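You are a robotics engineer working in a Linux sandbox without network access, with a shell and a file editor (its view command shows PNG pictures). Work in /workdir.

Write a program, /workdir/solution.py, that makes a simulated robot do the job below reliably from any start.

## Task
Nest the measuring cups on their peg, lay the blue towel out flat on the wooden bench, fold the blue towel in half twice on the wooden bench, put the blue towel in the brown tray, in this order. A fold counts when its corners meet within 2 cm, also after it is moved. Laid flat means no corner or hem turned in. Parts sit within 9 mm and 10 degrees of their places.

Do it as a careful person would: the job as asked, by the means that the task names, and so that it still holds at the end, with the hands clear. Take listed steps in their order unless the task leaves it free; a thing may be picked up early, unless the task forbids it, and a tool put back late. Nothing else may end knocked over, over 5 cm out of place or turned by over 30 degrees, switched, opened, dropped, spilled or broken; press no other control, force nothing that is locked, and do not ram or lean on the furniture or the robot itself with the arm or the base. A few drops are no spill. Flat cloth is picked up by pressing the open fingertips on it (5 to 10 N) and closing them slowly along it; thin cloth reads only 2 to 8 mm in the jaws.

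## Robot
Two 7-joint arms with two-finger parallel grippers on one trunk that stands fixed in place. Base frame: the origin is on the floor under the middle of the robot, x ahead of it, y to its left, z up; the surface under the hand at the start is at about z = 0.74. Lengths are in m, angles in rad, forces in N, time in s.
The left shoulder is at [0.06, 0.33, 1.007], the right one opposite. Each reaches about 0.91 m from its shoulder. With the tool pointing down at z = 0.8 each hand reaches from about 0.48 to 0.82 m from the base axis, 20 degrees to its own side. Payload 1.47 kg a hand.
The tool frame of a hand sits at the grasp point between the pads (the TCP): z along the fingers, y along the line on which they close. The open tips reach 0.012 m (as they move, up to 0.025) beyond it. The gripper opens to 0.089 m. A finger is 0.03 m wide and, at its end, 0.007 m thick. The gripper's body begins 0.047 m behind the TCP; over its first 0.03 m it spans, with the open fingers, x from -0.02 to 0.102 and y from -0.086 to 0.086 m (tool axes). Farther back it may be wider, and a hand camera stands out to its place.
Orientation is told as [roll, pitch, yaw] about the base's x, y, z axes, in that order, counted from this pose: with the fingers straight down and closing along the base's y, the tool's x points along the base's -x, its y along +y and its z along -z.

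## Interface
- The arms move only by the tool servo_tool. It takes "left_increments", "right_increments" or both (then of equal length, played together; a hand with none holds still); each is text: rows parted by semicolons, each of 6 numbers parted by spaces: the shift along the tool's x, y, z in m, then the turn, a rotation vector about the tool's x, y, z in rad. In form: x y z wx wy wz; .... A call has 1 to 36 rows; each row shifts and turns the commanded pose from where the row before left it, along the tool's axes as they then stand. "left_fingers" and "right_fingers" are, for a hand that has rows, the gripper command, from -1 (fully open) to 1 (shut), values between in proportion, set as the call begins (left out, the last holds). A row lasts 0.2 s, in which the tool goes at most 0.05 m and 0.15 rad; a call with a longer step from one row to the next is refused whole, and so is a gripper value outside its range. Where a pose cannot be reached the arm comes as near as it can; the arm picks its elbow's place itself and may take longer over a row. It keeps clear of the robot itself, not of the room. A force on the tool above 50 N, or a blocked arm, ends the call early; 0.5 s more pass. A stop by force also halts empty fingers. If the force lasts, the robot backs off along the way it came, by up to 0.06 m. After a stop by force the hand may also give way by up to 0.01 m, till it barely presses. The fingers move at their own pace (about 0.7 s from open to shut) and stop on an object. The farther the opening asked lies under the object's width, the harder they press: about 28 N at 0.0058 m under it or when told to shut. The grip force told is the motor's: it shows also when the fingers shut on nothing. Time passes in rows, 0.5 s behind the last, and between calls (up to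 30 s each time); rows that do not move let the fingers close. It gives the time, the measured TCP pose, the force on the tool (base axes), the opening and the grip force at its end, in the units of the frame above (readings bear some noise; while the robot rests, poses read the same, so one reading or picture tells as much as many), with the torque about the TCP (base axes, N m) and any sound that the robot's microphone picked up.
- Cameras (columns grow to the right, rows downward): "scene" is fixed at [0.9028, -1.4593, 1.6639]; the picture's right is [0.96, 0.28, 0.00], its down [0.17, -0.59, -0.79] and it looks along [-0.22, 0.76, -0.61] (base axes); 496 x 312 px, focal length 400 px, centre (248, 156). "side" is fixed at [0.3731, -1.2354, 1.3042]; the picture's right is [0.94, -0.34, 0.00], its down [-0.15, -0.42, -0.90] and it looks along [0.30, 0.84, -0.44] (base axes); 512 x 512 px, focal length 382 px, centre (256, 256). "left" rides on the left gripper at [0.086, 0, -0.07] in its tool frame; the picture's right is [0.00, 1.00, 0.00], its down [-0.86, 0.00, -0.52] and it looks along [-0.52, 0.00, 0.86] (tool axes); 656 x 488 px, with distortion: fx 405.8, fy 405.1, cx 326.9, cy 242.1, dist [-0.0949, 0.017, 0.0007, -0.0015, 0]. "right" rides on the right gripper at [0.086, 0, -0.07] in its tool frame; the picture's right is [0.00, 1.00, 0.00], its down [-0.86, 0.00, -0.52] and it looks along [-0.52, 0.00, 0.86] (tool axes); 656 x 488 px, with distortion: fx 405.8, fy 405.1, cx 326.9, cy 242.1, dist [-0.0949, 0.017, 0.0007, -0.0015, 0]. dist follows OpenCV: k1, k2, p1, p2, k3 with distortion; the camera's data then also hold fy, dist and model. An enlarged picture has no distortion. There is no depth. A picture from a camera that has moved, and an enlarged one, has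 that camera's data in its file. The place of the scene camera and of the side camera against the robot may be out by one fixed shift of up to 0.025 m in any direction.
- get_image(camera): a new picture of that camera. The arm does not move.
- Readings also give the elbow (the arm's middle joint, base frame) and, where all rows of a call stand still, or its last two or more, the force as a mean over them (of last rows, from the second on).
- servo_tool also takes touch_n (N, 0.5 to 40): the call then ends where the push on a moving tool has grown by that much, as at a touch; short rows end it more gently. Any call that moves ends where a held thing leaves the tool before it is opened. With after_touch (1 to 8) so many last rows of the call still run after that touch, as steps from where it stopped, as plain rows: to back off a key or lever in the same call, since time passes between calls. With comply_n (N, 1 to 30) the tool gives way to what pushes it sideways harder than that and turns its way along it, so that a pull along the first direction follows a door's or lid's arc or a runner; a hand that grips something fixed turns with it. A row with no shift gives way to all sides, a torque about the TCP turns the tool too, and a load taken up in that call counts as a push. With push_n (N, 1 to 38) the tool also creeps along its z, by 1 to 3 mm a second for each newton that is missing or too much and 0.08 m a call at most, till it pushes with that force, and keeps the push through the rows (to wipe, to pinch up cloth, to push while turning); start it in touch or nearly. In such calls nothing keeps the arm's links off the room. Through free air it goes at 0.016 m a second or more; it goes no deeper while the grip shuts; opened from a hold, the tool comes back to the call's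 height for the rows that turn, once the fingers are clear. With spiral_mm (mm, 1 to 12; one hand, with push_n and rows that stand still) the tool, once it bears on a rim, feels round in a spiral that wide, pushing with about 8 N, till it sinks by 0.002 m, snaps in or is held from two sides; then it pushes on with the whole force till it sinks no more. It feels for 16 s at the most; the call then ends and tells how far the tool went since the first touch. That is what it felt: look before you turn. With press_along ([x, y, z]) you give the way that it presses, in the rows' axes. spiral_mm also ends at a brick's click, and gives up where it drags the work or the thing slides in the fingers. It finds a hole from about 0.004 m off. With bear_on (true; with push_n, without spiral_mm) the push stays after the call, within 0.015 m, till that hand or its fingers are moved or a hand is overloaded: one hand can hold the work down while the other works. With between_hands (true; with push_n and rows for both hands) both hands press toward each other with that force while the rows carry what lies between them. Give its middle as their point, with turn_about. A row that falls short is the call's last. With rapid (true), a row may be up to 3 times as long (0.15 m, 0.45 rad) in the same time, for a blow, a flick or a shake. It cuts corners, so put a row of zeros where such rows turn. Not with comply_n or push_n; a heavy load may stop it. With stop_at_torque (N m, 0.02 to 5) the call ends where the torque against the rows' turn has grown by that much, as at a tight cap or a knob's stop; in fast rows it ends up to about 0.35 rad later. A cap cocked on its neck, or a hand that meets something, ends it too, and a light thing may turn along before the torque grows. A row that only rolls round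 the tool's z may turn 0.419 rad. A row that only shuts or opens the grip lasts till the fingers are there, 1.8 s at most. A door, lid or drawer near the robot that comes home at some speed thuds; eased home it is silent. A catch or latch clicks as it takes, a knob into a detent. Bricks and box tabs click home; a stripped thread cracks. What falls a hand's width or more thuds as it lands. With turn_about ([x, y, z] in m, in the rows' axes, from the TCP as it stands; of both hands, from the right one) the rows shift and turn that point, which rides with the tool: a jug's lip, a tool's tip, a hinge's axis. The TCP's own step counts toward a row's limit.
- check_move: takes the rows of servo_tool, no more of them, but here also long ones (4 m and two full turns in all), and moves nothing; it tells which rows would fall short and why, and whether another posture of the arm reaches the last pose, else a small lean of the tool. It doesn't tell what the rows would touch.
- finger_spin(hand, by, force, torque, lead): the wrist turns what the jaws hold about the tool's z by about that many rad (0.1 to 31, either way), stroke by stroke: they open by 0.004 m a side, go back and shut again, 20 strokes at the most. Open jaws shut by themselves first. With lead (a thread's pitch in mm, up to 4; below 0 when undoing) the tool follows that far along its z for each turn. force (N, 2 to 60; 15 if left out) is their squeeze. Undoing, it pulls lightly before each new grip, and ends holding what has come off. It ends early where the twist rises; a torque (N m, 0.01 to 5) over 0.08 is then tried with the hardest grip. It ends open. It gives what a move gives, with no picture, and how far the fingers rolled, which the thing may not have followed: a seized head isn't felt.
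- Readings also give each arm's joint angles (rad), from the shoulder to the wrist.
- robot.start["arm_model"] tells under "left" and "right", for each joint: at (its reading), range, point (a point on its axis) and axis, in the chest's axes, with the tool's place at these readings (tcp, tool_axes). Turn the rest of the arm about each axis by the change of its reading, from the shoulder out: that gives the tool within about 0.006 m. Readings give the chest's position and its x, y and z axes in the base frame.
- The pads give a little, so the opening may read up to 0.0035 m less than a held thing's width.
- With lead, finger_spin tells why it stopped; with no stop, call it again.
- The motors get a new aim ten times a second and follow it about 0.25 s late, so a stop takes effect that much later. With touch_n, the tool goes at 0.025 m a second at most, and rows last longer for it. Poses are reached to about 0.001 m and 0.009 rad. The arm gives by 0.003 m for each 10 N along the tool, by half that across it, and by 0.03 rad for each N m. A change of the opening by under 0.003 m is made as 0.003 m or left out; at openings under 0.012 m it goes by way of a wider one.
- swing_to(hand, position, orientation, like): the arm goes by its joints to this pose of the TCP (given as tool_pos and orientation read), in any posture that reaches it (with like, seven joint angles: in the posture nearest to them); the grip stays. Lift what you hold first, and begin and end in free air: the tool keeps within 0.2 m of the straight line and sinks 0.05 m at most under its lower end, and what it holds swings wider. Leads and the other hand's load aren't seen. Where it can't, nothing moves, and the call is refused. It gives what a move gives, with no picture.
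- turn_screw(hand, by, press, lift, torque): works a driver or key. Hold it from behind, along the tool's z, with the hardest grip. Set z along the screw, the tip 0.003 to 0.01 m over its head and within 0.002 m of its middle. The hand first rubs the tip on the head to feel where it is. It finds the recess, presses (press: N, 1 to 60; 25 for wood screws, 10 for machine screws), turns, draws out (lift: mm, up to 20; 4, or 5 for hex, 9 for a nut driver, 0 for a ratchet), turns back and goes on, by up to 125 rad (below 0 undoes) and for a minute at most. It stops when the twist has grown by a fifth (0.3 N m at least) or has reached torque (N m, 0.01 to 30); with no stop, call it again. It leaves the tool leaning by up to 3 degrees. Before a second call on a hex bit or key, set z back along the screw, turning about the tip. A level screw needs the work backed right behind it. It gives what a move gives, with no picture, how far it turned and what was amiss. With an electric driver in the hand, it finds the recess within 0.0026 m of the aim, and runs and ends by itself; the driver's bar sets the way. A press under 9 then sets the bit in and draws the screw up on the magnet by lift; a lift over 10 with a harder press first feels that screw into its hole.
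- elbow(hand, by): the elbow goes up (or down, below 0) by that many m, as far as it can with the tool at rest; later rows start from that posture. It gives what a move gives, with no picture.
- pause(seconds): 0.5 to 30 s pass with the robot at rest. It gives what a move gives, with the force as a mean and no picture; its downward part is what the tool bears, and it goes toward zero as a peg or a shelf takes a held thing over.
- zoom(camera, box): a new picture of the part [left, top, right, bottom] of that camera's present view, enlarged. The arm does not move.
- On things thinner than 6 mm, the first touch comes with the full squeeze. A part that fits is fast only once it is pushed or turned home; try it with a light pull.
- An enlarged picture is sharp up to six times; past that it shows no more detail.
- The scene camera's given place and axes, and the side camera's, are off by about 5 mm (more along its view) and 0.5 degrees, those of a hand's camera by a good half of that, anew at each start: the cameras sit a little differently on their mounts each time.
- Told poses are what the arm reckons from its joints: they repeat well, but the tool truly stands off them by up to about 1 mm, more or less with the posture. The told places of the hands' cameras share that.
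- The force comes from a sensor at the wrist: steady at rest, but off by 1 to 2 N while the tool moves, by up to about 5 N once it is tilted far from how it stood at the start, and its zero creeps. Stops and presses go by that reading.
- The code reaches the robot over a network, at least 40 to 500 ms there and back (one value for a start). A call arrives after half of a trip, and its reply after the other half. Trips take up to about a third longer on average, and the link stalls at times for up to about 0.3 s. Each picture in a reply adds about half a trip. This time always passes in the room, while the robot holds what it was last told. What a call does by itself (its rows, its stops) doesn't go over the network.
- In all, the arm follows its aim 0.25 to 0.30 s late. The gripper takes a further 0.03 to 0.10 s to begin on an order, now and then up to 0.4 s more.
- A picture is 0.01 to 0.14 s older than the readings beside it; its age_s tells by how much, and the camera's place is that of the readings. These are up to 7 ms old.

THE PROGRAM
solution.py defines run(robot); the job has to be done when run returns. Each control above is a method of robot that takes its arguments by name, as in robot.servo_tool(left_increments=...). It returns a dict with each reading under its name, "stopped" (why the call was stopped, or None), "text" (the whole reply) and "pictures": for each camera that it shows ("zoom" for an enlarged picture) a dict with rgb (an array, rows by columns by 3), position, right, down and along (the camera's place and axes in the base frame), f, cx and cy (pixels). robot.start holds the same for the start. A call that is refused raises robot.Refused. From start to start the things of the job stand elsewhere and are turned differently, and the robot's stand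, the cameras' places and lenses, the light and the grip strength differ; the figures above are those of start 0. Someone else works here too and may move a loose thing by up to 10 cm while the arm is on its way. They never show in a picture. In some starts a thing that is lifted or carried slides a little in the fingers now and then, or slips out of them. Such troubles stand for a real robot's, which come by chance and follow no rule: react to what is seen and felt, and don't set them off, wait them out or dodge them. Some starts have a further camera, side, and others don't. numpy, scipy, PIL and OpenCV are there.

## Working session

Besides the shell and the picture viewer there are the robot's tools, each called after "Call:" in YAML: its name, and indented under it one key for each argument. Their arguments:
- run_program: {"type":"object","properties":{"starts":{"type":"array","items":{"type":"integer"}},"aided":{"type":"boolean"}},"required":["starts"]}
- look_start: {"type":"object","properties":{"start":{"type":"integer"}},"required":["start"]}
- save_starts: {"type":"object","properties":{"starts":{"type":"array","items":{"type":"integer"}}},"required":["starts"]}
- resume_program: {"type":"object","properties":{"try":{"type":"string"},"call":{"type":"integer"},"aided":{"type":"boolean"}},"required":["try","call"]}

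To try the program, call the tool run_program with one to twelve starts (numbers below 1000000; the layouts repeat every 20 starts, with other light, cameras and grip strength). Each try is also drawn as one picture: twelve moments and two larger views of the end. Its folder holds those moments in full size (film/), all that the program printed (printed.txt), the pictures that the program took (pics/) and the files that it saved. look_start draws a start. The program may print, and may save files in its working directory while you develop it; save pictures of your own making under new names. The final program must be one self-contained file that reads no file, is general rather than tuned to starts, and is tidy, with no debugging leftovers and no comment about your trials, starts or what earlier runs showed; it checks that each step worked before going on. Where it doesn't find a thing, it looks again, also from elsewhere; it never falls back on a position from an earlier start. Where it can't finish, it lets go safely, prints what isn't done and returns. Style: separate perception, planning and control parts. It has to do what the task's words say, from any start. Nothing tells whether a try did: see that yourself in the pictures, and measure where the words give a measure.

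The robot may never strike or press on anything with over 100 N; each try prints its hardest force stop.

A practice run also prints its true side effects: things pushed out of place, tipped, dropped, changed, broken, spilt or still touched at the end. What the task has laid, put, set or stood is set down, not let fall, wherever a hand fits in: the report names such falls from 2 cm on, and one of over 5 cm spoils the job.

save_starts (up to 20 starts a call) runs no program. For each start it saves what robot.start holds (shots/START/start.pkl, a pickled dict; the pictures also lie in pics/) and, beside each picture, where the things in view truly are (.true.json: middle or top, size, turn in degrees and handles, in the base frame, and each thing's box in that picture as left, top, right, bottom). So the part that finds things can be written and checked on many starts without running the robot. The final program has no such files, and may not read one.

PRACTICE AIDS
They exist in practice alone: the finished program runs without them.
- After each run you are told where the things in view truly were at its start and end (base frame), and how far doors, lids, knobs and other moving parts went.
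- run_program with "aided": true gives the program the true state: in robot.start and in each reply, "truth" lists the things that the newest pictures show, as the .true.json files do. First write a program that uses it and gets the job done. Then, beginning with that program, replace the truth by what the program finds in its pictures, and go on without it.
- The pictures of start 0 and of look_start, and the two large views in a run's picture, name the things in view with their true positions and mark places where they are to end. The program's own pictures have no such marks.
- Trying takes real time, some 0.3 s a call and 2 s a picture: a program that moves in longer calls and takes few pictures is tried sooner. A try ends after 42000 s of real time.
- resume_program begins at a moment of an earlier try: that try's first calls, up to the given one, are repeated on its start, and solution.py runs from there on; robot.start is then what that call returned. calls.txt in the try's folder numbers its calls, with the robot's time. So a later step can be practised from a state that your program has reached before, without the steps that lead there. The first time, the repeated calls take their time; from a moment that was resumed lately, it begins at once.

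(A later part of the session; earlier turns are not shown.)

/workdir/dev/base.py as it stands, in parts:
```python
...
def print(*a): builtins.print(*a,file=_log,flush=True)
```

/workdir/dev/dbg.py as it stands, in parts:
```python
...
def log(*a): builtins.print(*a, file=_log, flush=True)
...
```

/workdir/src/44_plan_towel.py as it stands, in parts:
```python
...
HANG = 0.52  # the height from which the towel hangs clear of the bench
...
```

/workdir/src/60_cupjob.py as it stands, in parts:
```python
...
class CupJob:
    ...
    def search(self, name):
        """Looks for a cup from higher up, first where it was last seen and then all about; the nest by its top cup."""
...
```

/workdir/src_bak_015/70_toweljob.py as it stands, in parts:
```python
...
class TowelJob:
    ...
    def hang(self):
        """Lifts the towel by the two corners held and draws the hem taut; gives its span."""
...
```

```bash
cd /workdir; cat > tmp/f2.py <<'E'
import sys,glob,re,numpy as np,ast
for d in sorted(sum((glob.glob(f'runs/{r}_start*') for r in sys.argv[1:]),[])):
    L=[l for l in open(d+'/log.txt') if not l.startswith('#')]
    att=0;cur=[];hang=None
    for l in L:
        if l.startswith('ATTEMPT'): att=int(l.split()[1])
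        if l.startswith('  CURLS'): cur=re.findall(r'q(\d) #(\d) side (\d+) top (\d+) true (\[[^\]]*\])',l)
        if l.startswith('ACTION fold2'): cl=[];cp=[];hang=None;top=''
        if l.startswith('  CLOSED'): cl.append(float(l.split()[1])*1e3)
        if l.startswith('  CLASP'): cp.append(float(l.split()[1])*1e3)
        if l.startswith('  TOP'): w=l.split(); top='cue%+d/%+d skew %5s'%(int(w[6]),int(w[8]) if w[8]!='None' else 0,w[10])
        if l.startswith('  PEEK') and ' hang ' in l: hang=np.array(ast.literal_eval(l[l.index('[['):])); pk=int(l.split()[1])
        if l.startswith('LOOK') and '[[' in l: last=np.array(ast.literal_eval(l[l.rindex('[['):].strip()))
        if l.startswith('RESULT 1'): hem=l.split()[5]
        if l.startswith('RESULT 2'):
            K=last; m4=1000*max(np.linalg.norm(a-b) for a in K for b in K)
            outer=[0,3] if hem=='white' else [1,2]; mate={0:1,1:0,2:3,3:2}
            if hang is None: print(d[5:].replace('_start','s'),'A%d'%att,'NO HANG',top,cl,cp); continue
            t=min(outer,key=lambda k:hang[k,0]); b=[k for k in outer if k!=t][0]; order=[t,mate[t],mate[b],b]
            s=np.sign(K[:,1].mean()-0) ; side=int(top[3:5])
            F=(K-np.median(K,0)*[1,1,0]-[0,0,.741])*1000; C={int(c[1]):c[2] for c in cur}
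            f=lambda A:' '.join('%3d,%3d,%2d|'%(A[k,0],side*A[k,1],A[k,2]) for k in order)
            print('%s A%d >%s s%2s m%3.0f #%d %s cl%s cp%-10s cu%s pk%2d H %s F %s'%(d[5:].replace('_start','s'),att,l.split()[3],re.search(r'short \[(\d+)',l).group(1),m4,t,top,'/'.join('%.1f'%c for c in cl),'/'.join('%.1f'%c for c in cp),'/'.join('%2s'%C.get(k,'-') for k in order),pk,f(hang),f(F)))
E
python3 tmp/f2.py 044 045 046 053
```

```text
044s76 A0 >3 s12 m 19 #2 cue+1/+1 skew   2.0 cl4.2 cp4.6        cu 7/11/ 3/ 4 pk 3 H -27,  4,59|   1,  6,50|   6, -7,44|  20, -4,53| F  -1,  0,17|   1, 12, 3|  -6, -3, 0|   3,  0, 0|
044s77 A0 >3 s10 m 12 #2 cue+1/+1 skew   3.5 cl4.3 cp4.3        cu 7/ 3/ 3/ 7 pk 3 H -16,  0,55|  -3,  1,46|   4, -1,45|  15,  1,53| F   2, -2,10|  -3,  1, 3|  -2, -1, 2|   3,  3, 0|
044s78 A0 >3 s16 m 89 #0 cue-1/-1 skew  -3.5 cl4.0 cp4.5        cu 6/ 0/ 3/ 5 pk 3 H -14, -6,63|   0, -7,55|   2, -3,39|  14, 17,54| F   3, -3, 4|  -3, -1, 2| -13,  1, 0|  54, 59, 1|
044s79 A0 >3 s 7 m 13 #2 cue-1/-1 skew  -7.0 cl4.0 cp4.8        cu 6/ 7/ 0/ 6 pk 3 H -17, -7,56| -14, -1,50|  10, -2,46|  21,  9,56| F   0, -2,10|   0,  3, 7|   0, -3, 2|   7,  2, 0|
044s81 A0 >0 s20 m 23 #0 cue-1/-1 skew  -4.5 cl4.0 cp4.4        cu 8/ 4/ 0/ 2 pk 3 H -16, -2,65|  -9,-10,59|   2, -5,39|  24, 16,55| F   3, -5, 4|  -3, -2, 3| -18,  2, 0|   4,  2, 0|
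044s81 A1 >3 s 5 m 16 #0 cue+1/+1 skew   3.0 cl2.8/4.4 cp4.0        cu 4/ 1/ 6/11 pk 7 H  -6, 15,58|  -1, -1,48|  -1, -6,46|   8, -7,61| F   2,  0, 7|  -4,  0, 1|  -2, -2, 0|  11,  0, 0|
044s82 A0 NO HANG cue-1/-1 skew  -4.5 [3.6] [2.0, 2.4, 2.0]
044s82 A1 >3 s 4 m 10 #0 cue-1/-1 skew  -2.5 cl4.0 cp4.8        cu 6/ 4/ 4/ 4 pk 5 H -16,  8,58|  -8,  2,52|   3, -8,48|  22, -2,53| F   1,  0, 5|  -1, -1, 3|  -3,  0, 2|   3,  6, 0|
044s83 A0 >3 s10 m 17 #0 cue+1/+1 skew   7.5 cl3.6 cp7.6/4.4    cu 4/ 7/ 1/11 pk 3 H  -6,-16,60| -13, -5,57|   1,  2,40|  19, 18,57| F   0, -9, 7|   0, -1, 5|  -9,  1, 0|   8,  2, 0|
044s84 A0 >3 s10 m 81 #0 cue-1/-1 skew  -4.0 cl4.8 cp4.3        cu 4/10/ 2/ 2 pk 3 H -24,  2,57|  -8, -6,53|   8,  1,45|  25,  2,53| F   4, -7, 4|  -4, -1, 5|  -7,  1, 0|  52, 55, 1|
044s85 A0 >3 s 7 m 12 #0 cue-1/-1 skew  -2.5 cl4.0 cp4.7        cu 6/ 6/ 3/ 1 pk 3 H -11,  8,58|  -2, -1,51|   4, -4,47|   9, -4,53| F   3,  0, 5|  -4,  2, 5|  -3,  0, 1|   7,  0, 0|
044s86 A0 >3 s16 m 19 #0 cue-1/-1 skew  -4.0 cl4.3 cp4.7        cu10/ 4/ 0/ 1 pk 3 H  -9, -5,63|   0, -3,56|   1, -8,43|   8, 15,53| F   0, -3, 6|   0,  0, 3| -15,  0, 0|   0, 12, 0|
044s87 A0 >3 s 9 m 97 #0 cue-1/-1 skew  -7.5 cl5.2 cp4.0        cu 8/ 8/ 0/ 2 pk 3 H -27,  5,58| -14, -1,47|   6, -3,41|  35,  1,57| F   3, -4, 4|  -3,  0, 5|  -8,  0, 0|  55, 73, 0|
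046s89 A0 >3 s 8 m 11 #2 cue+1/+1 skew   1.0 cl4.0 cp5.0        cu 4/ 0/ 5/ 9 pk 3 H -13, -1,55|  -2,  2,46|   4,  2,44|  11, -3,58| F  -1,  0, 6|  -3,  0, 5|   1,  0, 2|   5,  5, 0|
046s90 A0 >3 s 6 m 14 #0 cue-1/-1 skew  -2.0 cl3.9 cp4.3        cu 6/ 8/ 0/ 2 pk 3 H  -7,  6,59|  -2, -8,55|   3, -5,49|   5,  6,54| F   0,  0, 8|  -2,  3, 8|   0, -1, 2|   8,  0, 0|
046s91 A0 >3 s 9 m 15 #2 cue-1/-1 skew   0.0 cl4.0 cp5.9/4.7    cu 8/ 6/ 0/ 2 pk 3 H -20,  1,56| -12,  1,51|   6, -3,50|  26,  3,60| F  -1,  0, 6|  -1,  0, 4|   1, -2, 0|  13,  1, 0|
046s92 A0 >3 s 8 m 19 #0 cue-1/-1 skew  -6.5 cl4.4 cp4.0        cu 8/ 6/ 2/ 1 pk 3 H -15,  8,59|   4, -4,53|   2, -2,47|   8, -2,60| F   0, -4, 2|  -5,  6, 1|   0,  1, 0|  11, -1, 0|
046s93 A0 >3 s 6 m 11 #0 cue-1/-1 skew  -4.5 cl4.4 cp4.8        cu 4/ 6/ 0/ 1 pk 3 H  -5,  6,57|  -2, -1,52|  -1, -3,51|   8,  0,57| F  -3,  2, 6|  -2,  0, 6|   2, -6, 3|   5,  0, 1|
046s94 A0 >3 s 9 m 11 #0 cue-1/-1 skew  -4.5 cl3.6 cp4.3        cu 1/11/ 5/ 2 pk 3 H -15,  5,56|  -2, -3,52|  -2, -6,49|  17,  3,56| F   0, -2, 4|  -5,  1, 2|   0, -4, 1|   4,  4, 0|
046s95 A0 >3 s 9 m 13 #2 cue+1/+1 skew   2.5 cl4.3 cp4.7        cu 1/ 6/ 9/ 8 pk 3 H -13,  2,60|   2,  2,46|   4, -1,45|   8, -2,57| F   0,  2, 4|  -1,  0, 1|   0,  0, 0|  11, -2, 0|
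046s96 A0 >0 s28 m 26 #0 cue-1/-1 skew  -2.0 cl3.7 cp4.4        cu 6/ 3/ 2/ 1 pk 3 H -12, -8,67|  -6, -2,62|   3, -1,32|  15, 10,53| F   2, -4, 4|   3, -2, 3| -23,  2, 2|  -2,  2, 0|
046s97 A0 >3 s16 m 16 #2 cue+1/+1 skew   3.5 cl3.6 cp4.3        cu 7/11/ 6/ 8 pk 3 H -12,  4,61|  -3, -7,55|   0,  1,49|  15,  3,57| F  -2,  7, 6|  -1,  0, 3|   1, -3, 2|  10,  0, 0|
046s98 A0 >3 s 8 m 18 #0 cue-1/-1 skew  -5.0 cl4.0 cp9.6/4.0    cu 2/ 6/ 4/ 8 pk 3 H -17,-13,59| -13, -6,55|   4,  9,33|  27, 11,51| F  -2, -2, 3|   2, -5, 2|  -8,  2, 2|  10,  3, 0|
046s99 A0 >3 s 7 m 13 #2 cue+1/+1 skew   2.0 cl4.1 cp4.8        cu 3/ 6/ 1/ 4 pk 3 H -21,  2,53|   1,  7,47|   8, -5,47|  12, -4,53| F  -2, -3, 5|  -1, -1, 3|   1,  1, 1|   2,  8, 0|
053s112 A0 >3 s 6 m 15 #0 cue-1/-1 skew  -4.5 cl3.5 cp3.9        cu 5/11/ 0/ 3 pk 3 H -22,  2,64|   5,  1,56|   5, -2,50|  12, -2,58| F   0, -3, 1|  -1,  3, 0|   0,  0, 0|  12,  0, 0|
053s112 A1 >3 s17 m 20 #0 cue+1/+1 skew   5.0 cl3.9 cp5.5        cu 6/ 4/ 0/ 6 pk 8 H -18, 11,57|  -8, -2,60|   8, -4,49|  17, -5,65| F  -4,  4, 8|   0,  3, 7|   0, -9, 1|  13, -3, 0|
053s112 A2 >3 s10 m 19 #2 cue-1/-1 skew  -4.5 cl3.9 cp4.3        cu 8/11/ 1/ 4 pk12 H -18, -4,55|  -2,  3,48|   7, -1,45|  14,  3,55| F   2, -4, 6|  -4,  7, 1|  -2,  3, 0|  11, -2, 1|
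053s113 A0 >3 s 8 m 10 #2 cue+1/+1 skew   5.0 cl4.8 cp4.5        cu 0/10/ 3/ 1 pk 3 H -20,  3,56|  -1,  7,53|   0,-11,48|  20,  2,52| F  -3,  1, 5|   0, -1, 3|   0, -2, 1|   5,  2, 0|
053s113 A1 >3 s 6 m 19 #0 cue-1/-1 skew  -2.0 cl4.0 cp4.0        cu 3/13/ 7/ 2 pk 8 H -25, -1,63| -12, -1,53|   0, -3,51|  36,  5,56| F   0, -4, 4|   6,  2, 3|  -1, -1, 2|   0, 14, 1|
053s114 A0 >3 s11 m 44 #2 cue+1/+1 skew   3.0 cl4.1 cp8.1/4.1    cu 1/15/ 5/ 6 pk 3 H -16, -3,51| -10, 21,42|  11, -9,40|  16, -8,59| F   0,  0, 6|   0, 38, 2|  -2,  0, 0|  17, -3, 0|
053s114 A1 >3 s17 m 18 #2 cue-1/-1 skew  -2.5 cl4.1 cp4.9        cu 8/ 5/ 1/ 6 pk 8 H  -7, -4,64| -11,-10,60|  -6,  1,43|  22, 13,53| F   1, -3,10|  -1,  0,10| -12,  0, 0|   3,  3, 0|
053s114 A2 >0 s21 m 33 #2 cue+1/+1 skew   1.0 cl4.1 cp4.9        cu 5/10/ 5/ 8 pk13 H -18,-11,67|   1, 21,53|   3, -5,28|  15, -5,31| F   7,  1, 3|   5, 28, 4|  -9, -1, 2|  -5, -1, 0|
053s115 A0 >3 s 7 m 10 #0 cue-1/-1 skew  -2.0 cl3.9 cp4.5        cu 3/ 6/ 2/ 3 pk 3 H  -6,  7,61|   3,  0,52|  -2, -7,51|   5,  0,58| F   2,  0, 6|  -4,  0, 4|  -2, -6, 3|   4,  1, 0|
053s115 A1 >3 s10 m 36 #0 cue+1/+1 skew   5.0 cl3.9 cp5.3        cu 6/ 7/ 3/ 4 pk 8 H -20,-18,73|  -3,  0,57|   8,  5,48|  15, 12,61| F   7,-16, 2|   1, -2, 1|  -9,  1, 0|  -1, 18, 0|
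053s115 A2 >3 s 6 m 16 #0 cue-1/-1 skew  -7.5 cl3.9 cp3.9        cu 1/ 2/ 3/ 6 pk13 H -15, -1,63|  -7, -3,51|   5, -4,48|  18, 10,59| F  -3,  6, 8|   0, -1, 5|   0, -2, 3|  10,  1, 0|
053s116 A0 >3 s11 m 11 #2 cue-1/-1 skew  -6.5 cl4.8 cp4.5        cu 6/ 9/ 3/ 1 pk 3 H -19,  1,59|  -8,  6,53|   8,-11,49|  19,  5,54| F   2, -2, 7|  -2,  4, 2|  -3,  0, 0|   8,  0, 0|
053s116 A1 >0 s21 m 37 #0 cue+1/+1 skew   4.0 cl3.6 cp4.8        cu 0/ 9/ 4/10 pk 8 H -19,  5,54|  -3,  2,49|   6, -8,47|  17,  1,57| F -11,  3, 6|   4, 22, 4|  -1,-14, 4|   1, -3, 3|
053s116 A2 >3 s12 m 21 #2 cue-1/-1 skew  -5.0 cl3.1/3.9 cp3.9        cu 4/ 9/ 4/ 2 pk12 H -23,-12,58|   0,  7,44|   7,  6,40|  16,  0,59| F   3, -2,17|  -3,  2, 1|  -7,  4, 0|  12, -2, 1|
053s117 A0 >0 s26 m 27 #0 cue-1/-1 skew  -5.0 cl3.6 cp4.0        cu 2/12/ 4/ 0 pk 3 H -12, -1,61|  -8, -7,56|   5,  4,49|  14,  5,55| F  -7, 17, 6|  -4,  2, 6|   4, -7, 3|  11, -2, 1|
053s117 A1 >3 s17 m 19 #0 cue-1/-1 skew  -6.0 cl4.0 cp4.4        cu 6/12/ 1/ 0 pk 7 H  -6,  2,60|  -1,  1,52|   3,  1,51|   3, -3,70| F   0, 11, 5|   0,  1, 4|   0, -1, 1|  13, -2, 2|
053s117 A2 >0 s25 m 55 #0 cue+1/+1 skew   7.5 cl3.6 cp9.1/3.6    cu 1/ 6/ 4/14 pk12 H -17, -9,68| -10, -4,66| -11,  3,25|  38,  9,57| F   1, -4, 4|  -1,  3, 0| -29, 25, 0|  17, -3, 0|
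053s118 A0 >3 s 6 m 19 #0 cue-1/-1 skew  -6.0 cl4.1 cp13.3/6.5/5.1 cu 3/11/ 1/ 6 pk 3 H -29,  4,50| -10,  9,45|   8, -6,38|  32, -7,52| F   1, -8, 2|  -1,  0, 2|  -1, -1, 0|   2, 10, 0|
053s118 A1 >3 s 7 m 10 #0 cue-1/-1 skew  -4.5 cl4.8 cp4.4        cu 4/ 9/ 2/ 4 pk 8 H -23,  4,56| -13,  1,51|  11, -5,49|  23,  1,56| F   0, -1, 4|  -3,  1, 1|   0, -1, 1|   3,  6, 0|
053s119 A0 >3 s 9 m 12 #0 cue-1/-1 skew  -2.0 cl3.5 cp4.6        cu 7/13/ 3/ 0 pk 3 H  -3,  7,57|   5,  5,50|  -3,-10,51|   2, -3,60| F   2, -5, 6|  -4,  3, 1|  -2, -2, 0|   7,  2, 0|
053s119 A1 NO HANG cue-1/-1 skew  -6.5 [3.8] [6.6, 6.3, 8.0]
053s119 A2 NO HANG cue-1/-1 skew  -5.0 [4.8999999999999995] [8.8, 8.0, 6.6]
053s119 A3 NO HANG cue-1/-1 skew  -5.5 [3.8] [8.4, 7.7, 5.8999999999999995]
053s120 A0 >3 s 5 m 12 #0 cue-1/-1 skew  -5.0 cl3.6 cp4.3        cu 6/ 4/ 0/ 3 pk 3 H -12, -3,61|  -4,-14,58|   2,  5,45|  16, 11,53| F   1, -3, 4|  -1,  0, 3|  -2,  0, 1|   7,  5, 0|
053s120 A1 >3 s 9 m 11 #0 cue-1/-1 skew  -3.5 cl4.3 cp4.3        cu 5/ 3/ 0/ 4 pk 8 H -11,  9,60|  -2, -2,54|   2, -1,51|  11, -8,61| F   3, -4, 4|  -4,  0, 3|  -3,  1, 1|   7,  0, 0|
053s120 A2 >0 s27 m 31 #2 cue-1/-1 skew  -5.0 cl4.3 cp4.3        cu 4/ 3/ 0/ 6 pk13 H -17,  1,60|  -3,  1,59|   5, -6,27|  15,  4,53| F   1, -8, 4|   4, -6, 3| -23,  6, 0|  -1, 12, 0|
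053s121 A0 >3 s10 m 20 #0 cue-1/-1 skew  -4.5 cl4.0 cp4.0        cu 8/ 2/ 0/ 6 pk 3 H  -4,  4,59|  -1,  4,47|   1,  1,45|   5, -7,70| F   3, -4, 3|  -3,  3, 2|  -4,  2, 0|  15, -2, 1|
053s121 A1 >0 s26 m 26 #2 cue+1/+1 skew   4.5 cl4.0 cp4.3        cu 7/14/ 4/ 6 pk 8 H -13, -7,66|   4,-11,67|   2, 10,34|   8,  7,52| F   3, -3, 2|   0, -2, 0| -20,  8, 6|   0,  2, 0|
053s122 A0 >3 s11 m 24 #0 cue-1/-1 skew  -6.0 cl4.0 cp4.3        cu 6/11/ 1/ 4 pk 3 H -25, -6,63|   2,-10,62|  -7, 13,36|  28,  4,56| F  -5, -2, 6|   5, -5, 1| -14,  6, 7|   6,  2, 0|
053s122 A1 >3 s11 m 10 #2 cue+1/+1 skew   5.0 cl4.0 cp4.9        cu 7/ 7/ 4/ 8 pk 8 H -23,  9,58| -15, -5,56|  11, -9,50|  26,  5,55| F  -1,  0, 3|   0,  0, 2|   0,  0, 0|   9,  0, 0|
053s123 A0 >0 s20 m 26 #0 cue-1/-1 skew  -5.5 cl2.4/3.9 cp7.2/3.6    cu 7/ 3/ 0/ 4 pk 3 H -40,  8,57| -18,  6,38|  21,-12,37|  36, -3,55| F   0, 16, 4|   0,  2, 2|  -1, -2, 0|  19, -2, 0|
053s123 A1 >0 s30 m 69 #2 cue-1/-1 skew  -6.5 cl3.9 cp3.9        cu 7/ 2/ 4/ 8 pk 7 H -17,  7,44|  -9, 13,23|  -5,-13,61|  31, -6,70| F  -9,  8, 0| -29, 22, 6|   8, -8, 3|  30,-12, 0|
```

```bash
cd /workdir; cat > tmp/ears.py <<'E'
import sys,glob,re,numpy as np,ast
for d in sorted(sum((glob.glob(f'runs/{r}_start*') for r in sys.argv[1:]),[])):
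    L=[l for l in open(d+'/log.txt') if not l.startswith('#')]
    seq=[]
    for l in L:
        if l.startswith('LOOK') and '[[' in l: seq.append(np.array(ast.literal_eval(l[l.rindex('[['):].strip())))
        if l.startswith('ACTION'): seq.append(' '.join(l.split()[1:3]))
        if l.startswith('  CURLS'):
            try: i=max(k for k,s in enumerate(seq) if isinstance(s,str) and s=='smooth far')
            except ValueError: continue
            Ks=[s for s in seq[i-1:] if not isinstance(s,str)]; K=Ks[-1]
            far=np.argsort(-K[:,0])[:2]; ear=[k for k in far if k%2][0]; oth=[k for k in far if k%2==0][0]; near=[k for k in (1,3) if k!=ear][0]; no=[k for k in (0,2) if k!=oth][0]
            z=lambda k:' '.join('%3d'%round(1000*(A[k,2]-.741)) for A in Ks)
            print(d[5:].replace('_start','s'),'far ear #%d %s'%(ear,'L' if K[ear,1]>K[oth,1] else 'R'),z(ear),'| far other',z(oth),'| near ear',z(near),'| near other',z(no), '| hemlen',' '.join('%3d'%round(1000*np.linalg.norm(A[ear]-A[oth])) for A in Ks))
E
python3 tmp/ears.py 044 046 053
```

```text
044s76 far ear #3 L  16  15  15 | far other   2   2   2 | near ear -113   0   0 | near other -111   2   1 | hemlen 324 327 329
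044s77 far ear #3 L   0   0   0 | far other   0   0   0 | near ear -112   8   6 | near other -99   7   7 | hemlen 332 323 330
044s78 far ear #1 R   0   0   0 | far other   0   0   0 | near ear -94   0   0 | near other -111   0   0 | hemlen 329 329 335
044s79 far ear #1 R  20  20  20 | far other   0   0   0 | near ear -123   0   0 | near other -133   0   0 | hemlen 318 325 328
044s79 far ear #1 R  18  18  18 | far other   0   0   0 | near ear -141   0   0 | near other -131   0   0 | hemlen 318 324 328
044s79 far ear #3 R   0   0   0 | far other   0   0   0 | near ear -148  11  11 | near other -160   3   3 | hemlen 328 330 332
044s81 far ear #1 R   1   1   1 | far other   0   0   0 | near ear -127   0   0 | near other -132   0   0 | hemlen 335 335 337
044s81 far ear #1 L   3   3   3 | far other   3   1   2 | near ear -128  10   8 | near other -132   1   1 | hemlen 331 331 334
044s82 far ear #1 R   0   0   0 | far other   3   2   2 | near ear -107   0   0 | near other -111   0   0 | hemlen 326 326 331
044s82 far ear #1 R   0   0   0 | far other   4   4   4 | near ear -114   0   0 | near other -110   0   0 | hemlen 333 335 336
044s83 far ear #1 L   0   0   0 | far other   0   0   0 | near ear -128  14  12 | near other -134   0   0 | hemlen 321 324 330
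044s84 far ear #1 R  11   5   5 | far other   2   1   1 | near ear -93   0   0 | near other -80   0   0 | hemlen 320 328 332
044s85 far ear #1 R   6   5   5 | far other   0   0   0 | near ear -75   0   0 | near other -84   0   0 | hemlen 331 326 331
044s86 far ear #1 R   0   0   0 | far other   0   0   0 | near ear -106   0   0 | near other -111   0   0 | hemlen 332 331 334
044s87 far ear #1 R   2   0   0 | far other   0   0   0 | near ear -95   2   3 | near other -95   0   0 | hemlen 316 326 329
046s89 far ear #1 R  23  20  20 | far other   2   2   2 | near ear -95   0   0 | near other -96   0   0 | hemlen 320 326 325
046s89 far ear #3 L   0   0   0 | far other   0   0   0 | near ear -114   0   0 | near other -113   0   0 | hemlen 338 334 336
046s90 far ear #1 R   6   4   4 | far other   0   0   0 | near ear -114   0   0 | near other -91   0   0 | hemlen 328 329 331
046s91 far ear #3 R   0   0   0 | far other   0   0   0 | near ear -111   0   0 | near other -131   0   0 | hemlen 330 332 334
046s92 far ear #1 R   0   0   0 | far other   0   0   0 | near ear -92   0   0 | near other -112   0   0 | hemlen 329 328 333
046s93 far ear #1 R   6   4   4 | far other   3   2   2 | near ear -94   0   0 | near other -96   0   0 | hemlen 330 333 333
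046s94 far ear #1 R  13   9  10 | far other   0   0   0 | near ear -128   0   0 | near other -134   0   0 | hemlen 326 327 329
046s95 far ear #1 R  15   7   7 | far other   0   0   0 | near ear -116   0   0 | near other -114   0   0 | hemlen 322 327 330
046s95 far ear #3 L  10   8   8 | far other   0   0   0 | near ear -112   0   0 | near other -119   0   0 | hemlen 332 329 334
046s96 far ear #1 R   0   0   0 | far other   2   1   1 | near ear -114   0   0 | near other -113   0   0 | hemlen 327 328 331
046s96 far ear #1 L   0   0   0 | far other   0   0   0 | near ear -145  17  14 | near other -149   3   2 | hemlen 333 331 335
046s96 far ear #3 L  27  24  24 | far other  11   5   6 | near ear -113   0   0 | near other -110   0   0 | hemlen 308 317 318
046s97 far ear #3 L  17  14  13 | far other   7   6   7 | near ear -90   0   0 | near other -108   0   0 | hemlen 328 332 333
046s98 far ear #1 R  11   6   7 | far other   0   0   0 | near ear -133   0   0 | near other -115   0   0 | hemlen 332 333 335
046s99 far ear #1 R  18  17  17 | far other   0   0   0 | near ear -97   0   0 | near other -93   0   0 | hemlen 328 328 329
046s99 far ear #3 L   6   6   6 | far other   1   1   1 | near ear -112   0   0 | near other -114   0   0 | hemlen 331 328 332
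053s112 far ear #1 R  12  11  10 | far other   0   0   0 | near ear -95   0   0 | near other -94   0   0 | hemlen 318 326 328
053s112 far ear #1 L   0   0   0 | far other   0   0   0 | near ear -94   2   1 | near other -93   0   0 | hemlen 327 330 330
053s112 far ear #3 R  14  10  10 | far other   0   0   0 | near ear -95   0   0 | near other -113   0   0 | hemlen 322 330 330
053s113 far ear #3 L   9   8   8 | far other   0   0   0 | near ear -98   0   0 | near other -98   0   0 | hemlen 331 327 331
053s113 far ear #1 R  16  12  12 | far other   8   8   7 | near ear -104   0   0 | near other -114   0   0 | hemlen 326 330 330
053s114 far ear #3 L  15  17  17 | far other   0   0   0 | near ear -116   0   0 | near other -121   0   0 | hemlen 317 326 326
053s114 far ear #3 R   0   0   0 | far other   0   0   1 | near ear -110   7   7 | near other -113   0   0 | hemlen 331 335 336
053s114 far ear #3 L  13  13  13 | far other   1   0   0 | near ear -92   1   1 | near other -95   0   0 | hemlen 326 329 328
053s115 far ear #1 R  13   8   8 | far other   3   1   2 | near ear -114   0   0 | near other -113   0   0 | hemlen 325 327 332
053s115 far ear #1 L   0   0   0 | far other   0   0   0 | near ear -127  12   9 | near other -133   0   0 | hemlen 335 332 335
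053s115 far ear #1 L   9   7   7 | far other   0   0   0 | near ear -120  21  19 | near other -116   0   0 | hemlen 323 325 328
053s115 far ear #1 R   0   0   0 | far other   0   0   0 | near ear -106   0   0 | near other -114   4   3 | hemlen 329 330 333
053s116 far ear #3 R  11   7   7 | far other   0   0   0 | near ear -115   0   0 | near other -108   5   4 | hemlen 323 325 326
053s116 far ear #1 L   9   9   8 | far other   0   0   0 | near ear -130   0   0 | near other -116   1   1 | hemlen 331 330 332
053s116 far ear #3 R  11   8   8 | far other   0   1   1 | near ear -112   0   0 | near other -124   0   0 | hemlen 320 328 332
053s117 far ear #1 R  13   6   6 | far other   0   0   1 | near ear   0   0   0 | near other   0   0   0 | hemlen 328 326 330
053s117 far ear #1 R  13   5   5 | far other   0   0   0 | near ear -123   0   0 | near other -133   0   0 | hemlen 323 326 328
053s117 far ear #1 L   1   2   2 | far other   0   0   0 | near ear -119  14  13 | near other -132   0   0 | hemlen 335 336 336
053s117 far ear #1 L   0   1   1 | far other   0   0   0 | near ear -111  13  13 | near other -92   2   1 | hemlen 330 331 334
053s118 far ear #1 R  15  14  14 | far other   0   0   0 | near ear -90   0   0 | near other -96   0   0 | hemlen 324 324 326
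053s118 far ear #1 R  11   8   8 | far other   0   0   0 | near ear -113   0   0 | near other -94   0   0 | hemlen 322 326 330
053s119 far ear #1 R  12  10  10 | far other   0   0   0 | near ear -141   0   0 | near other -133   0   0 | hemlen 319 327 328
053s119 far ear #3 R   0   0   0 | far other   0   0   0 | near ear -161  12   9 | near other -151   0   0 | hemlen 335 330 334
053s119 far ear #3 R   0   0   0 | far other   0   0   0 | near ear -126  11   9 | near other -132   0   0 | hemlen 334 334 333
053s119 far ear #3 R   0   0   0 | far other   0   0   0 | near ear -126  11  10 | near other -133   0   0 | hemlen 334 335 334
053s120 far ear #1 R   0   0   0 | far other   0   0   0 | near ear -132   0   0 | near other -131   0   0 | hemlen 331 332 334
053s120 far ear #1 R   0   0   0 | far other   0   0   1 | near ear -133   3   2 | near other -130   0   0 | hemlen 330 330 333
053s120 far ear #3 R   2   2   1 | far other   0   0   0 | near ear -115   0   0 | near other -113   0   0 | hemlen 333 332 334
053s121 far ear #1 R   3   2   2 | far other   0   0   0 | near ear -123   0   0 | near other -135   0   0 | hemlen 334 332 336
053s121 far ear #3 L  14  16  16 | far other   6   6   6 | near ear -131   0   0 | near other -136   0   0 | hemlen 313 320 321
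053s122 far ear #1 R  19  15  15 | far other  13   2   2 | near ear -120   0   0 | near other -125   4   0 | hemlen 318 335 332
053s122 far ear #1 R  14  12  12 | far other   2   1   1 | near ear -114   0   0 | near other -113   0   0 | hemlen 326 332 333
053s122 far ear #3 L   6   6   6 | far other   0   0   0 | near ear -136   0   0 | near other -141   0   0 | hemlen 320 327 328
053s123 far ear #1 R   3   3   3 | far other   0   0   0 | near ear -112   0   0 | near other -111   0   0 | hemlen 330 333 334
053s123 far ear #3 R   0   0   0 | far other   6   6   6 | near ear -121   4   4 | near other -132   0   0 | hemlen 324 332 333
```

```bash
cd /workdir; python3 tmp/f2.py 041 042 043 2>&1 | cut -c1-200; grep -c . runs/047_start102/calls.txt; grep -n "push_n" runs/047_start102/calls.txt | tail -22 | cut -c1-160
```

```text
Traceback (most recent call last):
  File "/workdir/tmp/f2.py", line 20, in <module>
    s=np.sign(K[:,1].mean()-0) ; side=int(top[3:5])
                                      ~~~^^^^^^^^^^
ValueError: invalid literal for int() with base 10: ''
293
```

```bash
cd /workdir; python3 tmp/inner.py 041 042 043 044 045 2>&1 | cut -c1-200; tail -5 runs/047_start102/calls.txt | cut -c1-200
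```

```text
041s52 A3 ->3 max4  19 | top  4 bot  9 | inner curl  2 true [3, 2, 0]     f1  5 f2  4 z  5 | inner curl  2 true [3, 1, 0]     f1  2 f2 11 z  0 
041s53 A1 ->3 max4  16 | top  5 bot  7 | inner curl  8 true [4, 4, 4]     f1  5 f2  5 z  3 | inner curl 13 true [4, 6, 13]    f1  4 f2  8 z  2 
041s54 A0 ->0 max4  61 | top  9 bot 40 | inner curl 18 true [17, 23, 0]   f1 23 f2  9 z 16 | inner curl  0 true [0, -4, 1]    f1 16 f2 22 z  3 <<<
041s54 A1 ->3 max4  32 | top  4 bot  3 | inner curl 14 true [3, 10, 12]   f1  5 f2 27 z  4 | inner curl  1 true [1, -1, 0]    f1  4 f2  5 z  2 <<<
041s55 A0 ->0 max4  25 | top 11 bot  4 | inner curl  6 true [2, 4, 4]     f1 20 f2  6 z  4 | inner curl  6 true [2, 6, 0]     f1  7 f2  4 z  0 
041s55 A1 ->3 max4  19 | top  5 bot  4 | inner curl  7 true [0, 7, 3]     f1 14 f2  5 z  4 | inner curl 10 true [-3, 10, 1]   f1  9 f2  8 z  0 
041s56 A0 ->0 max4  26 | top 12 bot  7 | inner curl  4 true [4, 1, 0]     f1 12 f2  5 z  9 | inner curl  8 true [4, 2, 7]     f1  4 f2  1 z  9 
041s56 A1 ->0 max4  53 | top  3 bot  9 | inner curl  2 true [1, 1, 1]     f1 10 f2 49 z  0 | inner curl 12 true [6, 6, 9]     f1  6 f2  1 z 13 <<<
041s56 A2 ->3 max4  20 | top  7 bot 10 | inner curl  3 true [0, 3, 3]     f1 13 f2  7 z  4 | inner curl 13 true [7, 4, 12]    f1  6 f2  6 z  2 
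041s57 A0 ->3 max4  51 | top  4 bot 47 | inner curl  8 true [-1, 6, 9]    f1  5 f2  5 z  1 | inner curl  3 true [3, -2, 2]    f1  5 f2  3 z  0 
041s58 A1 ->3 max4  12 | top  1 bot  9 | inner curl  9 true [4, 3, 9]     f1  4 f2  3 z  1 | inner curl  4 true [1, 2, 0]     f1  5 f2  1 z  1 
041s59 A0 ->3 max4  12 | top  3 bot  7 | inner curl  9 true [2, 5, 8]     f1  3 f2  3 z  2 | inner curl  3 true [-4, 1, 3]    f1  6 f2  1 z  1 
041s59 A1 ->0 max4  56 | top 29 bot 15 | inner curl  0 true [-1, 0, 0]    f1 15 f2 21 z  5 | inner curl  4 true [1, 3, 0]     f1  3 f2 25 z  0 <<<
041s59 A2 ->3 max4  14 | top  4 bot  7 | inner curl  4 true [1, 0, 8]     f1  6 f2  2 z  3 | inner curl  7 true [-3, 5, 6]    f1  5 f2  2 z  2 
041s60 A0 ->3 max4  10 | top  4 bot  6 | inner curl  5 true [-1, 4, 4]    f1  2 f2  4 z  3 | inner curl  4 true [3, 1, 0]     f1  5 f2  2 z  2 
041s61 A0 ->3 max4  12 | top  5 bot  5 | inner curl  5 true [2, 4, 0]     f1  5 f2  5 z  4 | inner curl  5 true [3, -1, 0]    f1  4 f2  6 z  0 
041s62 A1 ->0 max4  14 | top  7 bot  8 | inner curl  2 true [-3, 2, 1]    f1  5 f2  4 z  3 | inner curl  1 true [-2, 0, 5]    f1  8 f2  3 z  2 
041s63 A0 ->3 max4  23 | top  6 bot 10 | inner curl  0 true [-1, -3, 0]   f1  5 f2  6 z  6 | inner curl 10 true [2, 7, 8]     f1  4 f2 15 z  6 <<<
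042s64 A1 ->0 max4  43 | top  8 bot  4 | inner curl  5 true [2, 3, 8]     f1 14 f2  4 z  0 | inner curl  3 true [-3, 2, 3]    f1 19 f2 34 z  4 <<<
042s65 A0 ->3 max4  17 | top  8 bot  5 | inner curl  5 true [3, 4, 0]     f1  6 f2  6 z 14 | inner curl  1 true [0, 0, 0]     f1  5 f2  4 z  0 
042s65 A1 ->3 max4  10 | top  2 bot  7 | inner curl  4 true [1, 4, 0]     f1  2 f2  3 z  6 | inner curl  5 true [1, 3, 0]     f1  4 f2  1 z  2 
042s66 A0 ->3 max4  14 | top  6 bot  9 | inner curl  8 true [2, 5, 6]     f1  2 f2  4 z  2 | inner curl  0 true [-3, -1, 1]   f1  6 f2  4 z  0 
042s66 A1 ->3 max4  12 | top  5 bot  6 | inner curl 10 true [1, 6, 12]    f1  4 f2  3 z  1 | inner curl  1 true [-2, 2, 0]    f1  5 f2  5 z  0 
042s66 A2 ->0 max4  31 | top 18 bot  6 | inner curl  4 true [2, 3, 0]     f1 21 f2  7 z  1 | inner curl  4 true [3, 1, 0]     f1  4 f2  5 z  0 
042s66 A3 ->0 max4  20 | top 11 bot 13 | inner curl  4 true [2, 2, 1]     f1  6 f2  3 z  5 | inner curl 13 true [6, 7, 14]    f1  6 f2  3 z  2 
042s66 A4 ->3 max4  16 | top  4 bot 10 | inner curl  4 true [2, 4, 0]     f1  5 f2  4 z 10 | inner curl  0 true [-1, -2, 0]   f1  7 f2  3 z  0 
042s66 A5 ->0 max4  34 | top 26 bot  7 | inner curl  4 true [3, 2, 0]     f1  6 f2  3 z 12 | inner curl  9 true [7, 3, 8]     f1  7 f2  3 z  8 
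042s67 A0 ->0 max4  27 | top 17 bot  6 | inner curl  1 true [1, 2, 0]     f1  9 f2  8 z  6 | inner curl  6 true [2, 2, 3]     f1  5 f2  6 z  4 
042s67 A1 ->0 max4  20 | top 14 bot  5 | inner curl  3 true [2, 1, 0]     f1 12 f2  6 z  7 | inner curl  6 true [5, 1, 0]     f1  5 f2  5 z  0 
042s68 A0 ->0 max4  21 | top 11 bot 10 | inner curl  2 true [1, 1, 0]     f1  5 f2 10 z  5 | inner curl  8 true [3, 3, 7]     f1  4 f2 11 z  4 
042s68 A1 ->3 max4  17 | top  8 bot 10 | inner curl  5 true [5, 1, 0]     f1  2 f2  5 z  9 | inner curl  4 true [3, 2, 0]     f1 20 f2  5 z  0 
042s69 A0 ->0 max4  12 | top  5 bot  4 | inner curl  0 true [-1, -3, 0]   f1  4 f2  7 z  5 | inner curl  7 true [1, 5, 0]     f1  2 f2  4 z  1 
042s69 A1 ->3 max4  16 | top  1 bot  8 | inner curl  0 true [1, -4, 0]    f1  7 f2  1 z  9 | inner curl  6 true [3, 2, 0]     f1  6 f2  5 z  2 
042s70 A0 ->0 max4  19 | top 13 bot  6 | inner curl 13 true [6, 11, 5]    f1  3 f2  6 z  6 | inner curl  7 true [6, -3, 12]   f1  2 f2  7 z  1 
042s70 A1 ->3 max4  11 | top  1 bot  7 | inner curl 11 true [5, 10, 0]    f1  5 f2  3 z  6 | inner curl  2 true [2, -2, 4]    f1  7 f2  3 z  1 
042s70 A2 ->3 max4   8 | top  1 bot  5 | inner curl  5 true [2, 5, 0]     f1  5 f2  2 z  3 | inner curl  2 true [2, -3, 2]    f1  6 f2  3 z  2 
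042s70 A3 ->3 max4  11 | top  5 bot  4 | inner curl  7 true [4, 5, 1]     f1  6 f2  7 z  3 | inner curl 10 true [8, -2, 16]   f1  2 f2  4 z  2 
042s71 A2 ->3 max4  15 | top  9 bot  3 | inner curl  5 true [2, 3, 2]     f1  9 f2  6 z  3 | inner curl  1 true [1, 1, 0]     f1  3 f2  3 z  2 
042s72 A0 ->0 max4  25 | top 19 bot  5 | inner curl  5 true [4, 1, 0]     f1  4 f2  6 z  9 | inner curl  6 true [3, 4, 0]     f1  3 f2  5 z  0 
042s72 A1 ->0 max4  35 | top 32 bot  3 | inner curl  3 true [0, 2, 0]     f1 10 f2  4 z  4 | inner curl  5 true [0, 4, 2]     f1  3 f2  3 z  2 
042s72 A2 ->0 max4  26 | top 22 bot  7 | inner curl  4 true [4, 1, 0]     f1  6 f2  7 z  5 | inner curl  5 true [2, 3, 0]     f1  5 f2  9 z  0 
042s72 A3 ->3 max4  52 | top 43 bot 10 | inner curl  2 true [2, 0, 0]     f1  9 f2  6 z 14 | inner curl  4 true [2, 1, 0]     f1  2 f2  8 z  0 
042s72 A4 ->3 max4  58 | top 14 bot 45 | inner curl 13 true [6, 6, 12]    f1  9 f2 13 z  2 | inner curl  6 true [1, 3, 3]     f1 26 f2 14 z  2 <<<
042s73 A0 ->0 max4  25 | top 12 bot 10 | inner curl  0 true [-4, 1, 0]    f1  5 f2 14 z  3 | inner curl  5 true [0, 2, 5]     f1  7 f2 10 z  2 <<<
042s73 A1 ->3 max4  12 | top  5 bot  4 | inner curl  1 true [2, -1, 4]    f1  8 f2  7 z  2 | inner curl 10 true [1, 4, 11]    f1  6 f2  4 z  0 
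042s74 A0 ->0 max4  22 | top 10 bot 10 | inner curl  6 true [1, 6, 3]     f1  4 f2  9 z 11 | inner curl 14 true [9, 8, 15]    f1 11 f2 10 z  8 
042s74 A2 ->0 max4  21 | top 17 bot  7 | inner curl  3 true [1, 3, 0]     f1  3 f2  3 z  9 | inner curl  2 true [3, -1, 0]    f1  5 f2  3 z  2 
042s74 A3 ->3 max4  26 | top 13 bot 12 | inner curl  6 true [4, 4, 0]     f1  3 f2  2 z 13 | inner curl  2 true [2, 0, 1]     f1  2 f2  2 z  1 
042s75 A0 ->0 max4  25 | top 16 bot  7 | inner curl  0 true [-4, -4, 0]   f1  8 f2  7 z 14 | inner curl  9 true [1, 7, 9]     f1  5 f2  9 z 10 
042s75 A1 ->0 max4  15 | top  5 bot  6 | inner curl  1 true [1, -3, 3]    f1 17 f2  5 z  1 | inner curl  9 true [3, 9, 0]     f1  6 f2  6 z  0 
042s75 A2 ->0 max4  17 | top  9 bot  6 | inner curl  0 true [-3, -5, 0]   f1 11 f2  6 z  1 | inner curl  8 true [3, 8, 0]     f1  6 f2  4 z  0 
042s75 A3 ->3 max4  12 | top  1 bot  9 | inner curl  1 true [1, -4, 0]    f1  2 f2  2 z  4 | inner curl  7 true [3, 6, 2]     f1  9 f2  4 z  2 
044s76 A0 ->3 max4  19 | top  2 bot  4 | inner curl 11 true [3, 8, 15]    f1  6 f2 12 z  3 | inner curl  3 true [-4, 1, 2]    f1  4 f2  7 z  0 
044s77 A0 ->3 max4  12 | top  3 bot  5 | inner curl  3 true [-1, 4, 0]    f1 11 f2  3 z  3 | inner curl  3 true [2, 1, 0]     f1 10 f2  3 z  2 
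044s78 A0 ->3 max4  89 | top  5 bot 81 | inner curl  0 true [2, 0, 0]     f1  4 f2  4 z  2 | inner curl  3 true [-1, 3, 0]    f1  5 f2 14 z  0 <<<
044s79 A0 ->3 max4  13 | top  2 bot  7 | inner curl  7 true [1, 6, 0]     f1  6 f2  3 z  7 | inner curl  0 true [-1, -1, 0]   f1 13 f2  3 z  2 
044s81 A0 ->0 max4  23 | top  7 bot  4 | inner curl  4 true [-2, 3, 1]    f1  3 f2  4 z  3 | inner curl  0 true [1, -3, 0]    f1  7 f2 18 z  0 <<<
044s81 A1 ->3 max4  16 | top  3 bot 12 | inner curl  1 true [0, -1, 3]    f1  3 f2  5 z  1 | inner curl  6 true [-2, 6, 2]    f1 14 f2  4 z  0 
044s82 A1 ->3 max4  10 | top  2 bot  7 | inner curl  4 true [1, 1, 0]     f1  3 f2  2 z  3 | inner curl  4 true [-3, 1, 4]    f1  4 f2  4 z  2 
044s83 A0 ->3 max4  17 | top 10 bot  8 | inner curl  7 true [2, 7, 0]     f1  6 f2  2 z  5 | inner curl  1 true [0, 1, 0]     f1 14 f2  9 z  0 
044s84 A0 ->3 max4  81 | top  8 bot 77 | inner curl 10 true [6, 5, 5]     f1  5 f2  4 z  5 | inner curl  2 true [0, 0, 1]     f1  5 f2  7 z  0 
044s85 A0 ->3 max4  12 | top  3 bot  7 | inner curl  6 true [0, 4, 5]     f1  3 f2  5 z  5 | inner curl  3 true [2, 1, 0]     f1  5 f2  3 z  1 
044s86 A0 ->3 max4  19 | top  4 bot 12 | inner curl  4 true [2, 1, 0]     f1  3 f2  1 z  3 | inner curl  0 true [-3, 1, 0]    f1  5 f2 15 z  0 <<<
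044s87 A0 ->3 max4  97 | top  5 bot 92 | inner curl  8 true [2, 9, 0]     f1  6 f2  3 z  5 | inner curl  0 true [-3, -3, 0]   f1 10 f2  8 z  0 
289 629.5 s servo_tool
290 631.0 s servo_tool
291 634.3 s servo_tool
292 634.7 s get_image
293 638.3 s servo_tool
```

```bash
cd /workdir; python3 tmp/carry2.py 042 043 044 045 046 | sort -k1,1 | cut -c1-170; grep -h -B1 "RESULT 3 -> 4" runs/04[4-6]_start*/log.txt | grep ERR | awk '{for(i=1;i<=NF;i++) if($i=="max4") printf "%s ", $(i+1)}'
```

```text
042_start65 A1 t=3191 side -1 sc 4.5 theta   1.6  end [-152.  107.] top moved [1. 0.] bottom moved [-3.  3.] max4 10 ->  7  trayang -0.06 dx -13
042_start66 A0 t=1421 side -1 sc 2.8 theta   2.8  end [-156.  112.] top moved [66. -2.] bottom moved [-4.  3.] max4 14 -> 75  trayang 0.04 dx 20
042_start66 A1 t=2264 side -1 sc 4.4 theta  -0.4  end [-154.   99.] top moved [24. 13.] bottom moved [-6. -1.] max4 12 -> 36  trayang 0.04 dx 21
042_start66 A4 t=4993 side -1 sc 4.4 theta   4.0  end [-144.  111.] top moved [22. -1.] bottom moved [-3.  6.] max4 16 -> 28  trayang 0.04 dx 20
042_start68 A1 t=2509 side -1 sc 5.5 theta   5.6  end [-149.  111.] top moved [ 0. -3.] bottom moved [-7.  0.] max4 17 -> 14  trayang -0.08 dx 4
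042_start69 A1 t=1781 side -1 sc 4.4 theta  -0.2  end [-151.   99.] top moved [2. 3.] bottom moved [-6.  2.] max4 16 -> 10  trayang 0.20 dx 4
042_start70 A1 t=2308 side -1 sc 3.7 theta   0.3  end [-155.  106.] top moved [31.  4.] bottom moved [-4.  5.] max4 11 -> 35  trayang 0.19 dx 26
042_start70 A2 t=2952 side -1 sc 4.4 theta  -2.2  end [-158.   99.] top moved [34. 21.] bottom moved [-5.  3.] max4  8 -> 42  trayang 0.19 dx 28
042_start70 A3 t=3432 side -1 sc 4.4 theta   0.2  end [-159.  100.] top moved [-0.  2.] bottom moved [-2. -2.] max4 11 -> 10  trayang 0.19 dx 26
042_start71 A2 t=1622 side -1 sc 2.4 theta  -2.8  end [-165.   97.] top moved [-2. -2.] bottom moved [-2.  2.] max4 15 -> 14  trayang 0.37 dx 25
042_start72 A3 t=3248 side -1 sc 4.4 theta   1.7  end [-152.  105.] top moved [ 3. 15.] bottom moved [-4. -5.] max4 52 -> 35  trayang 0.13 dx 14
042_start72 A4 t=3799 side -1 sc 4.4 theta   4.9  end [-142.   98.] top moved [-3. -2.] bottom moved [-45.  25.] max4 58 -> 25  trayang 0.13 dx 13
042_start73 A1 t=1244 side -1 sc 4.7 theta   0.2  end [-153.  105.] top moved [-5. -3.] bottom moved [-2. -0.] max4 12 ->  7  trayang 0.08 dx -9
042_start74 A3 t=3310 side -1 sc 4.9 theta   1.4  end [-146.  106.] top moved [ 7. 14.] bottom moved [-10.  -5.] max4 26 -> 16  trayang 0.35 dx 26
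042_start75 A3 t=2460 side -1 sc 4.3 theta   0.7  end [-149.  101.] top moved [2. 1.] bottom moved [-8. -2.] max4 12 ->  6  trayang 0.19 dx -4
044_start76 A0 t= 607 side -1 sc 4.9 theta   4.5  end [-136.  108.] top moved [-2.  1.] bottom moved [-9.  2.] max4 19 -> 22  trayang -0.20 dx 13
044_start77 A0 t= 572 side -1 sc 4.3 theta   5.7  end [-143.  120.] top moved [ 0. -2.] bottom moved [-3.  3.] max4 12 ->  8  trayang -0.29 dx 22
044_start78 A0 t= 476 side +1 sc 5.3 theta   5.1  end [-145.  110.] top moved [-6. -3.] bottom moved [-44.  18.] max4 89 -> 45  trayang 0.22 dx 30
044_start79 A0 t=1046 side +1 sc 4.8 theta  -5.4  end [-156.   89.] top moved [26. 18.] bottom moved [-3.  3.] max4 13 -> 34  trayang -0.31 dx 13
044_start81 A1 t= 963 side -1 sc 4.4 theta   4.9  end [-147.  112.] top moved [0. 2.] bottom moved [-6.  2.] max4 16 -> 11  trayang -0.23 dx 2
044_start82 A1 t= 807 side +1 sc 4.4 theta  -0.8  end [-155.   99.] top moved [1. 2.] bottom moved [-4.  3.] max4 10 ->  8  trayang -0.07 dx 19
044_start83 A0 t=1182 side -1 sc 6.1 theta   4.9  end [-146.  114.] top moved [ 1. -3.] bottom moved [-5.  5.] max4 17 -> 13  trayang -0.31 dx -11
044_start84 A0 t= 580 side +1 sc 3.6 theta   0.7  end [-155.  102.] top moved [ 1. -1.] bottom moved [-52.  53.] max4 81 -> 15  trayang 0.17 dx -7
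044_start85 A0 t= 732 side +1 sc 4.4 theta   0.6  end [-155.  104.] top moved [-1. -1.] bottom moved [-4. -1.] max4 12 ->  8  trayang -0.03 dx -16
044_start86 A0 t= 822 side +1 sc 4.7 theta   5.3  end [-138.  117.] top moved [-1.  1.] bottom moved [-10.   4.] max4 19 -> 16  trayang 0.04 dx 28
044_start87 A0 t= 517 side +1 sc 4.4 theta   0.7  end [-154.  103.] top moved [-1.  0.] bottom moved [-59.  68.] max4 97 -> 11  trayang -0.02 dx 31
046_start89 A0 t= 683 side -1 sc 4.7 theta  -2.3  end [-155.   94.] top moved [ 2. -0.] bottom moved [-4.  2.] max4 11 ->  5  trayang 0.20 dx -1
046_start90 A0 t= 570 side +1 sc 4.3 theta   1.9  end [-151.  107.] top moved [1. 1.] bottom moved [-9. -1.] max4 14 -> 10  trayang 0.19 dx 18
046_start91 A0 t= 598 side +1 sc 4.3 theta   1.3  end [-149.  113.] top moved [ 2. -2.] bottom moved [-5.  4.] max4 15 -> 10  trayang 0.36 dx 30
046_start92 A0 t= 505 side +1 sc 4.8 theta  -0.2  end [-155.  103.] top moved [ 3. -1.] bottom moved [-6. -2.] max4 19 -> 11  trayang 0.13 dx 15
046_start93 A0 t= 521 side +1 sc 5.2 theta   6.5  end [-139.  122.] top moved [8. 6.] bottom moved [-3.  2.] max4 11 ->  6  trayang 0.08 dx -11
046_start94 A0 t= 465 side +1 sc 3.6 theta   4.2  end [-150.  113.] top moved [-0. -1.] bottom moved [-5.  2.] max4 11 ->  6  trayang 0.45 dx 16
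046_start95 A0 t= 581 side -1 sc 4.7 theta   1.7  end [-149.  104.] top moved [ 3. -1.] bottom moved [-7. -2.] max4 13 ->  7  trayang 0.20 dx -1
046_start97 A0 t= 689 side -1 sc 6.0 theta   5.7  end [-139.  123.] top moved [14.  8.] bottom moved [-7.  0.] max4 16 -> 14  trayang -0.29 dx 23
046_start98 A0 t= 534 side +1 sc 4.4 theta  -1.0  end [-156.  100.] top moved [4. 1.] bottom moved [-3.  5.] max4 18 -> 15  trayang 0.22 dx 30
046_start99 A0 t= 682 side -1 sc 4.8 theta   2.5  end [-148.  113.] top moved [ 2. -1.] bottom moved [-3.  7.] max4 13 ->  6  trayang -0.31 dx 13
22 8 45 11 8 13 15 8 16 11 5 10 10 11 6 6 7 14 15 6 
```

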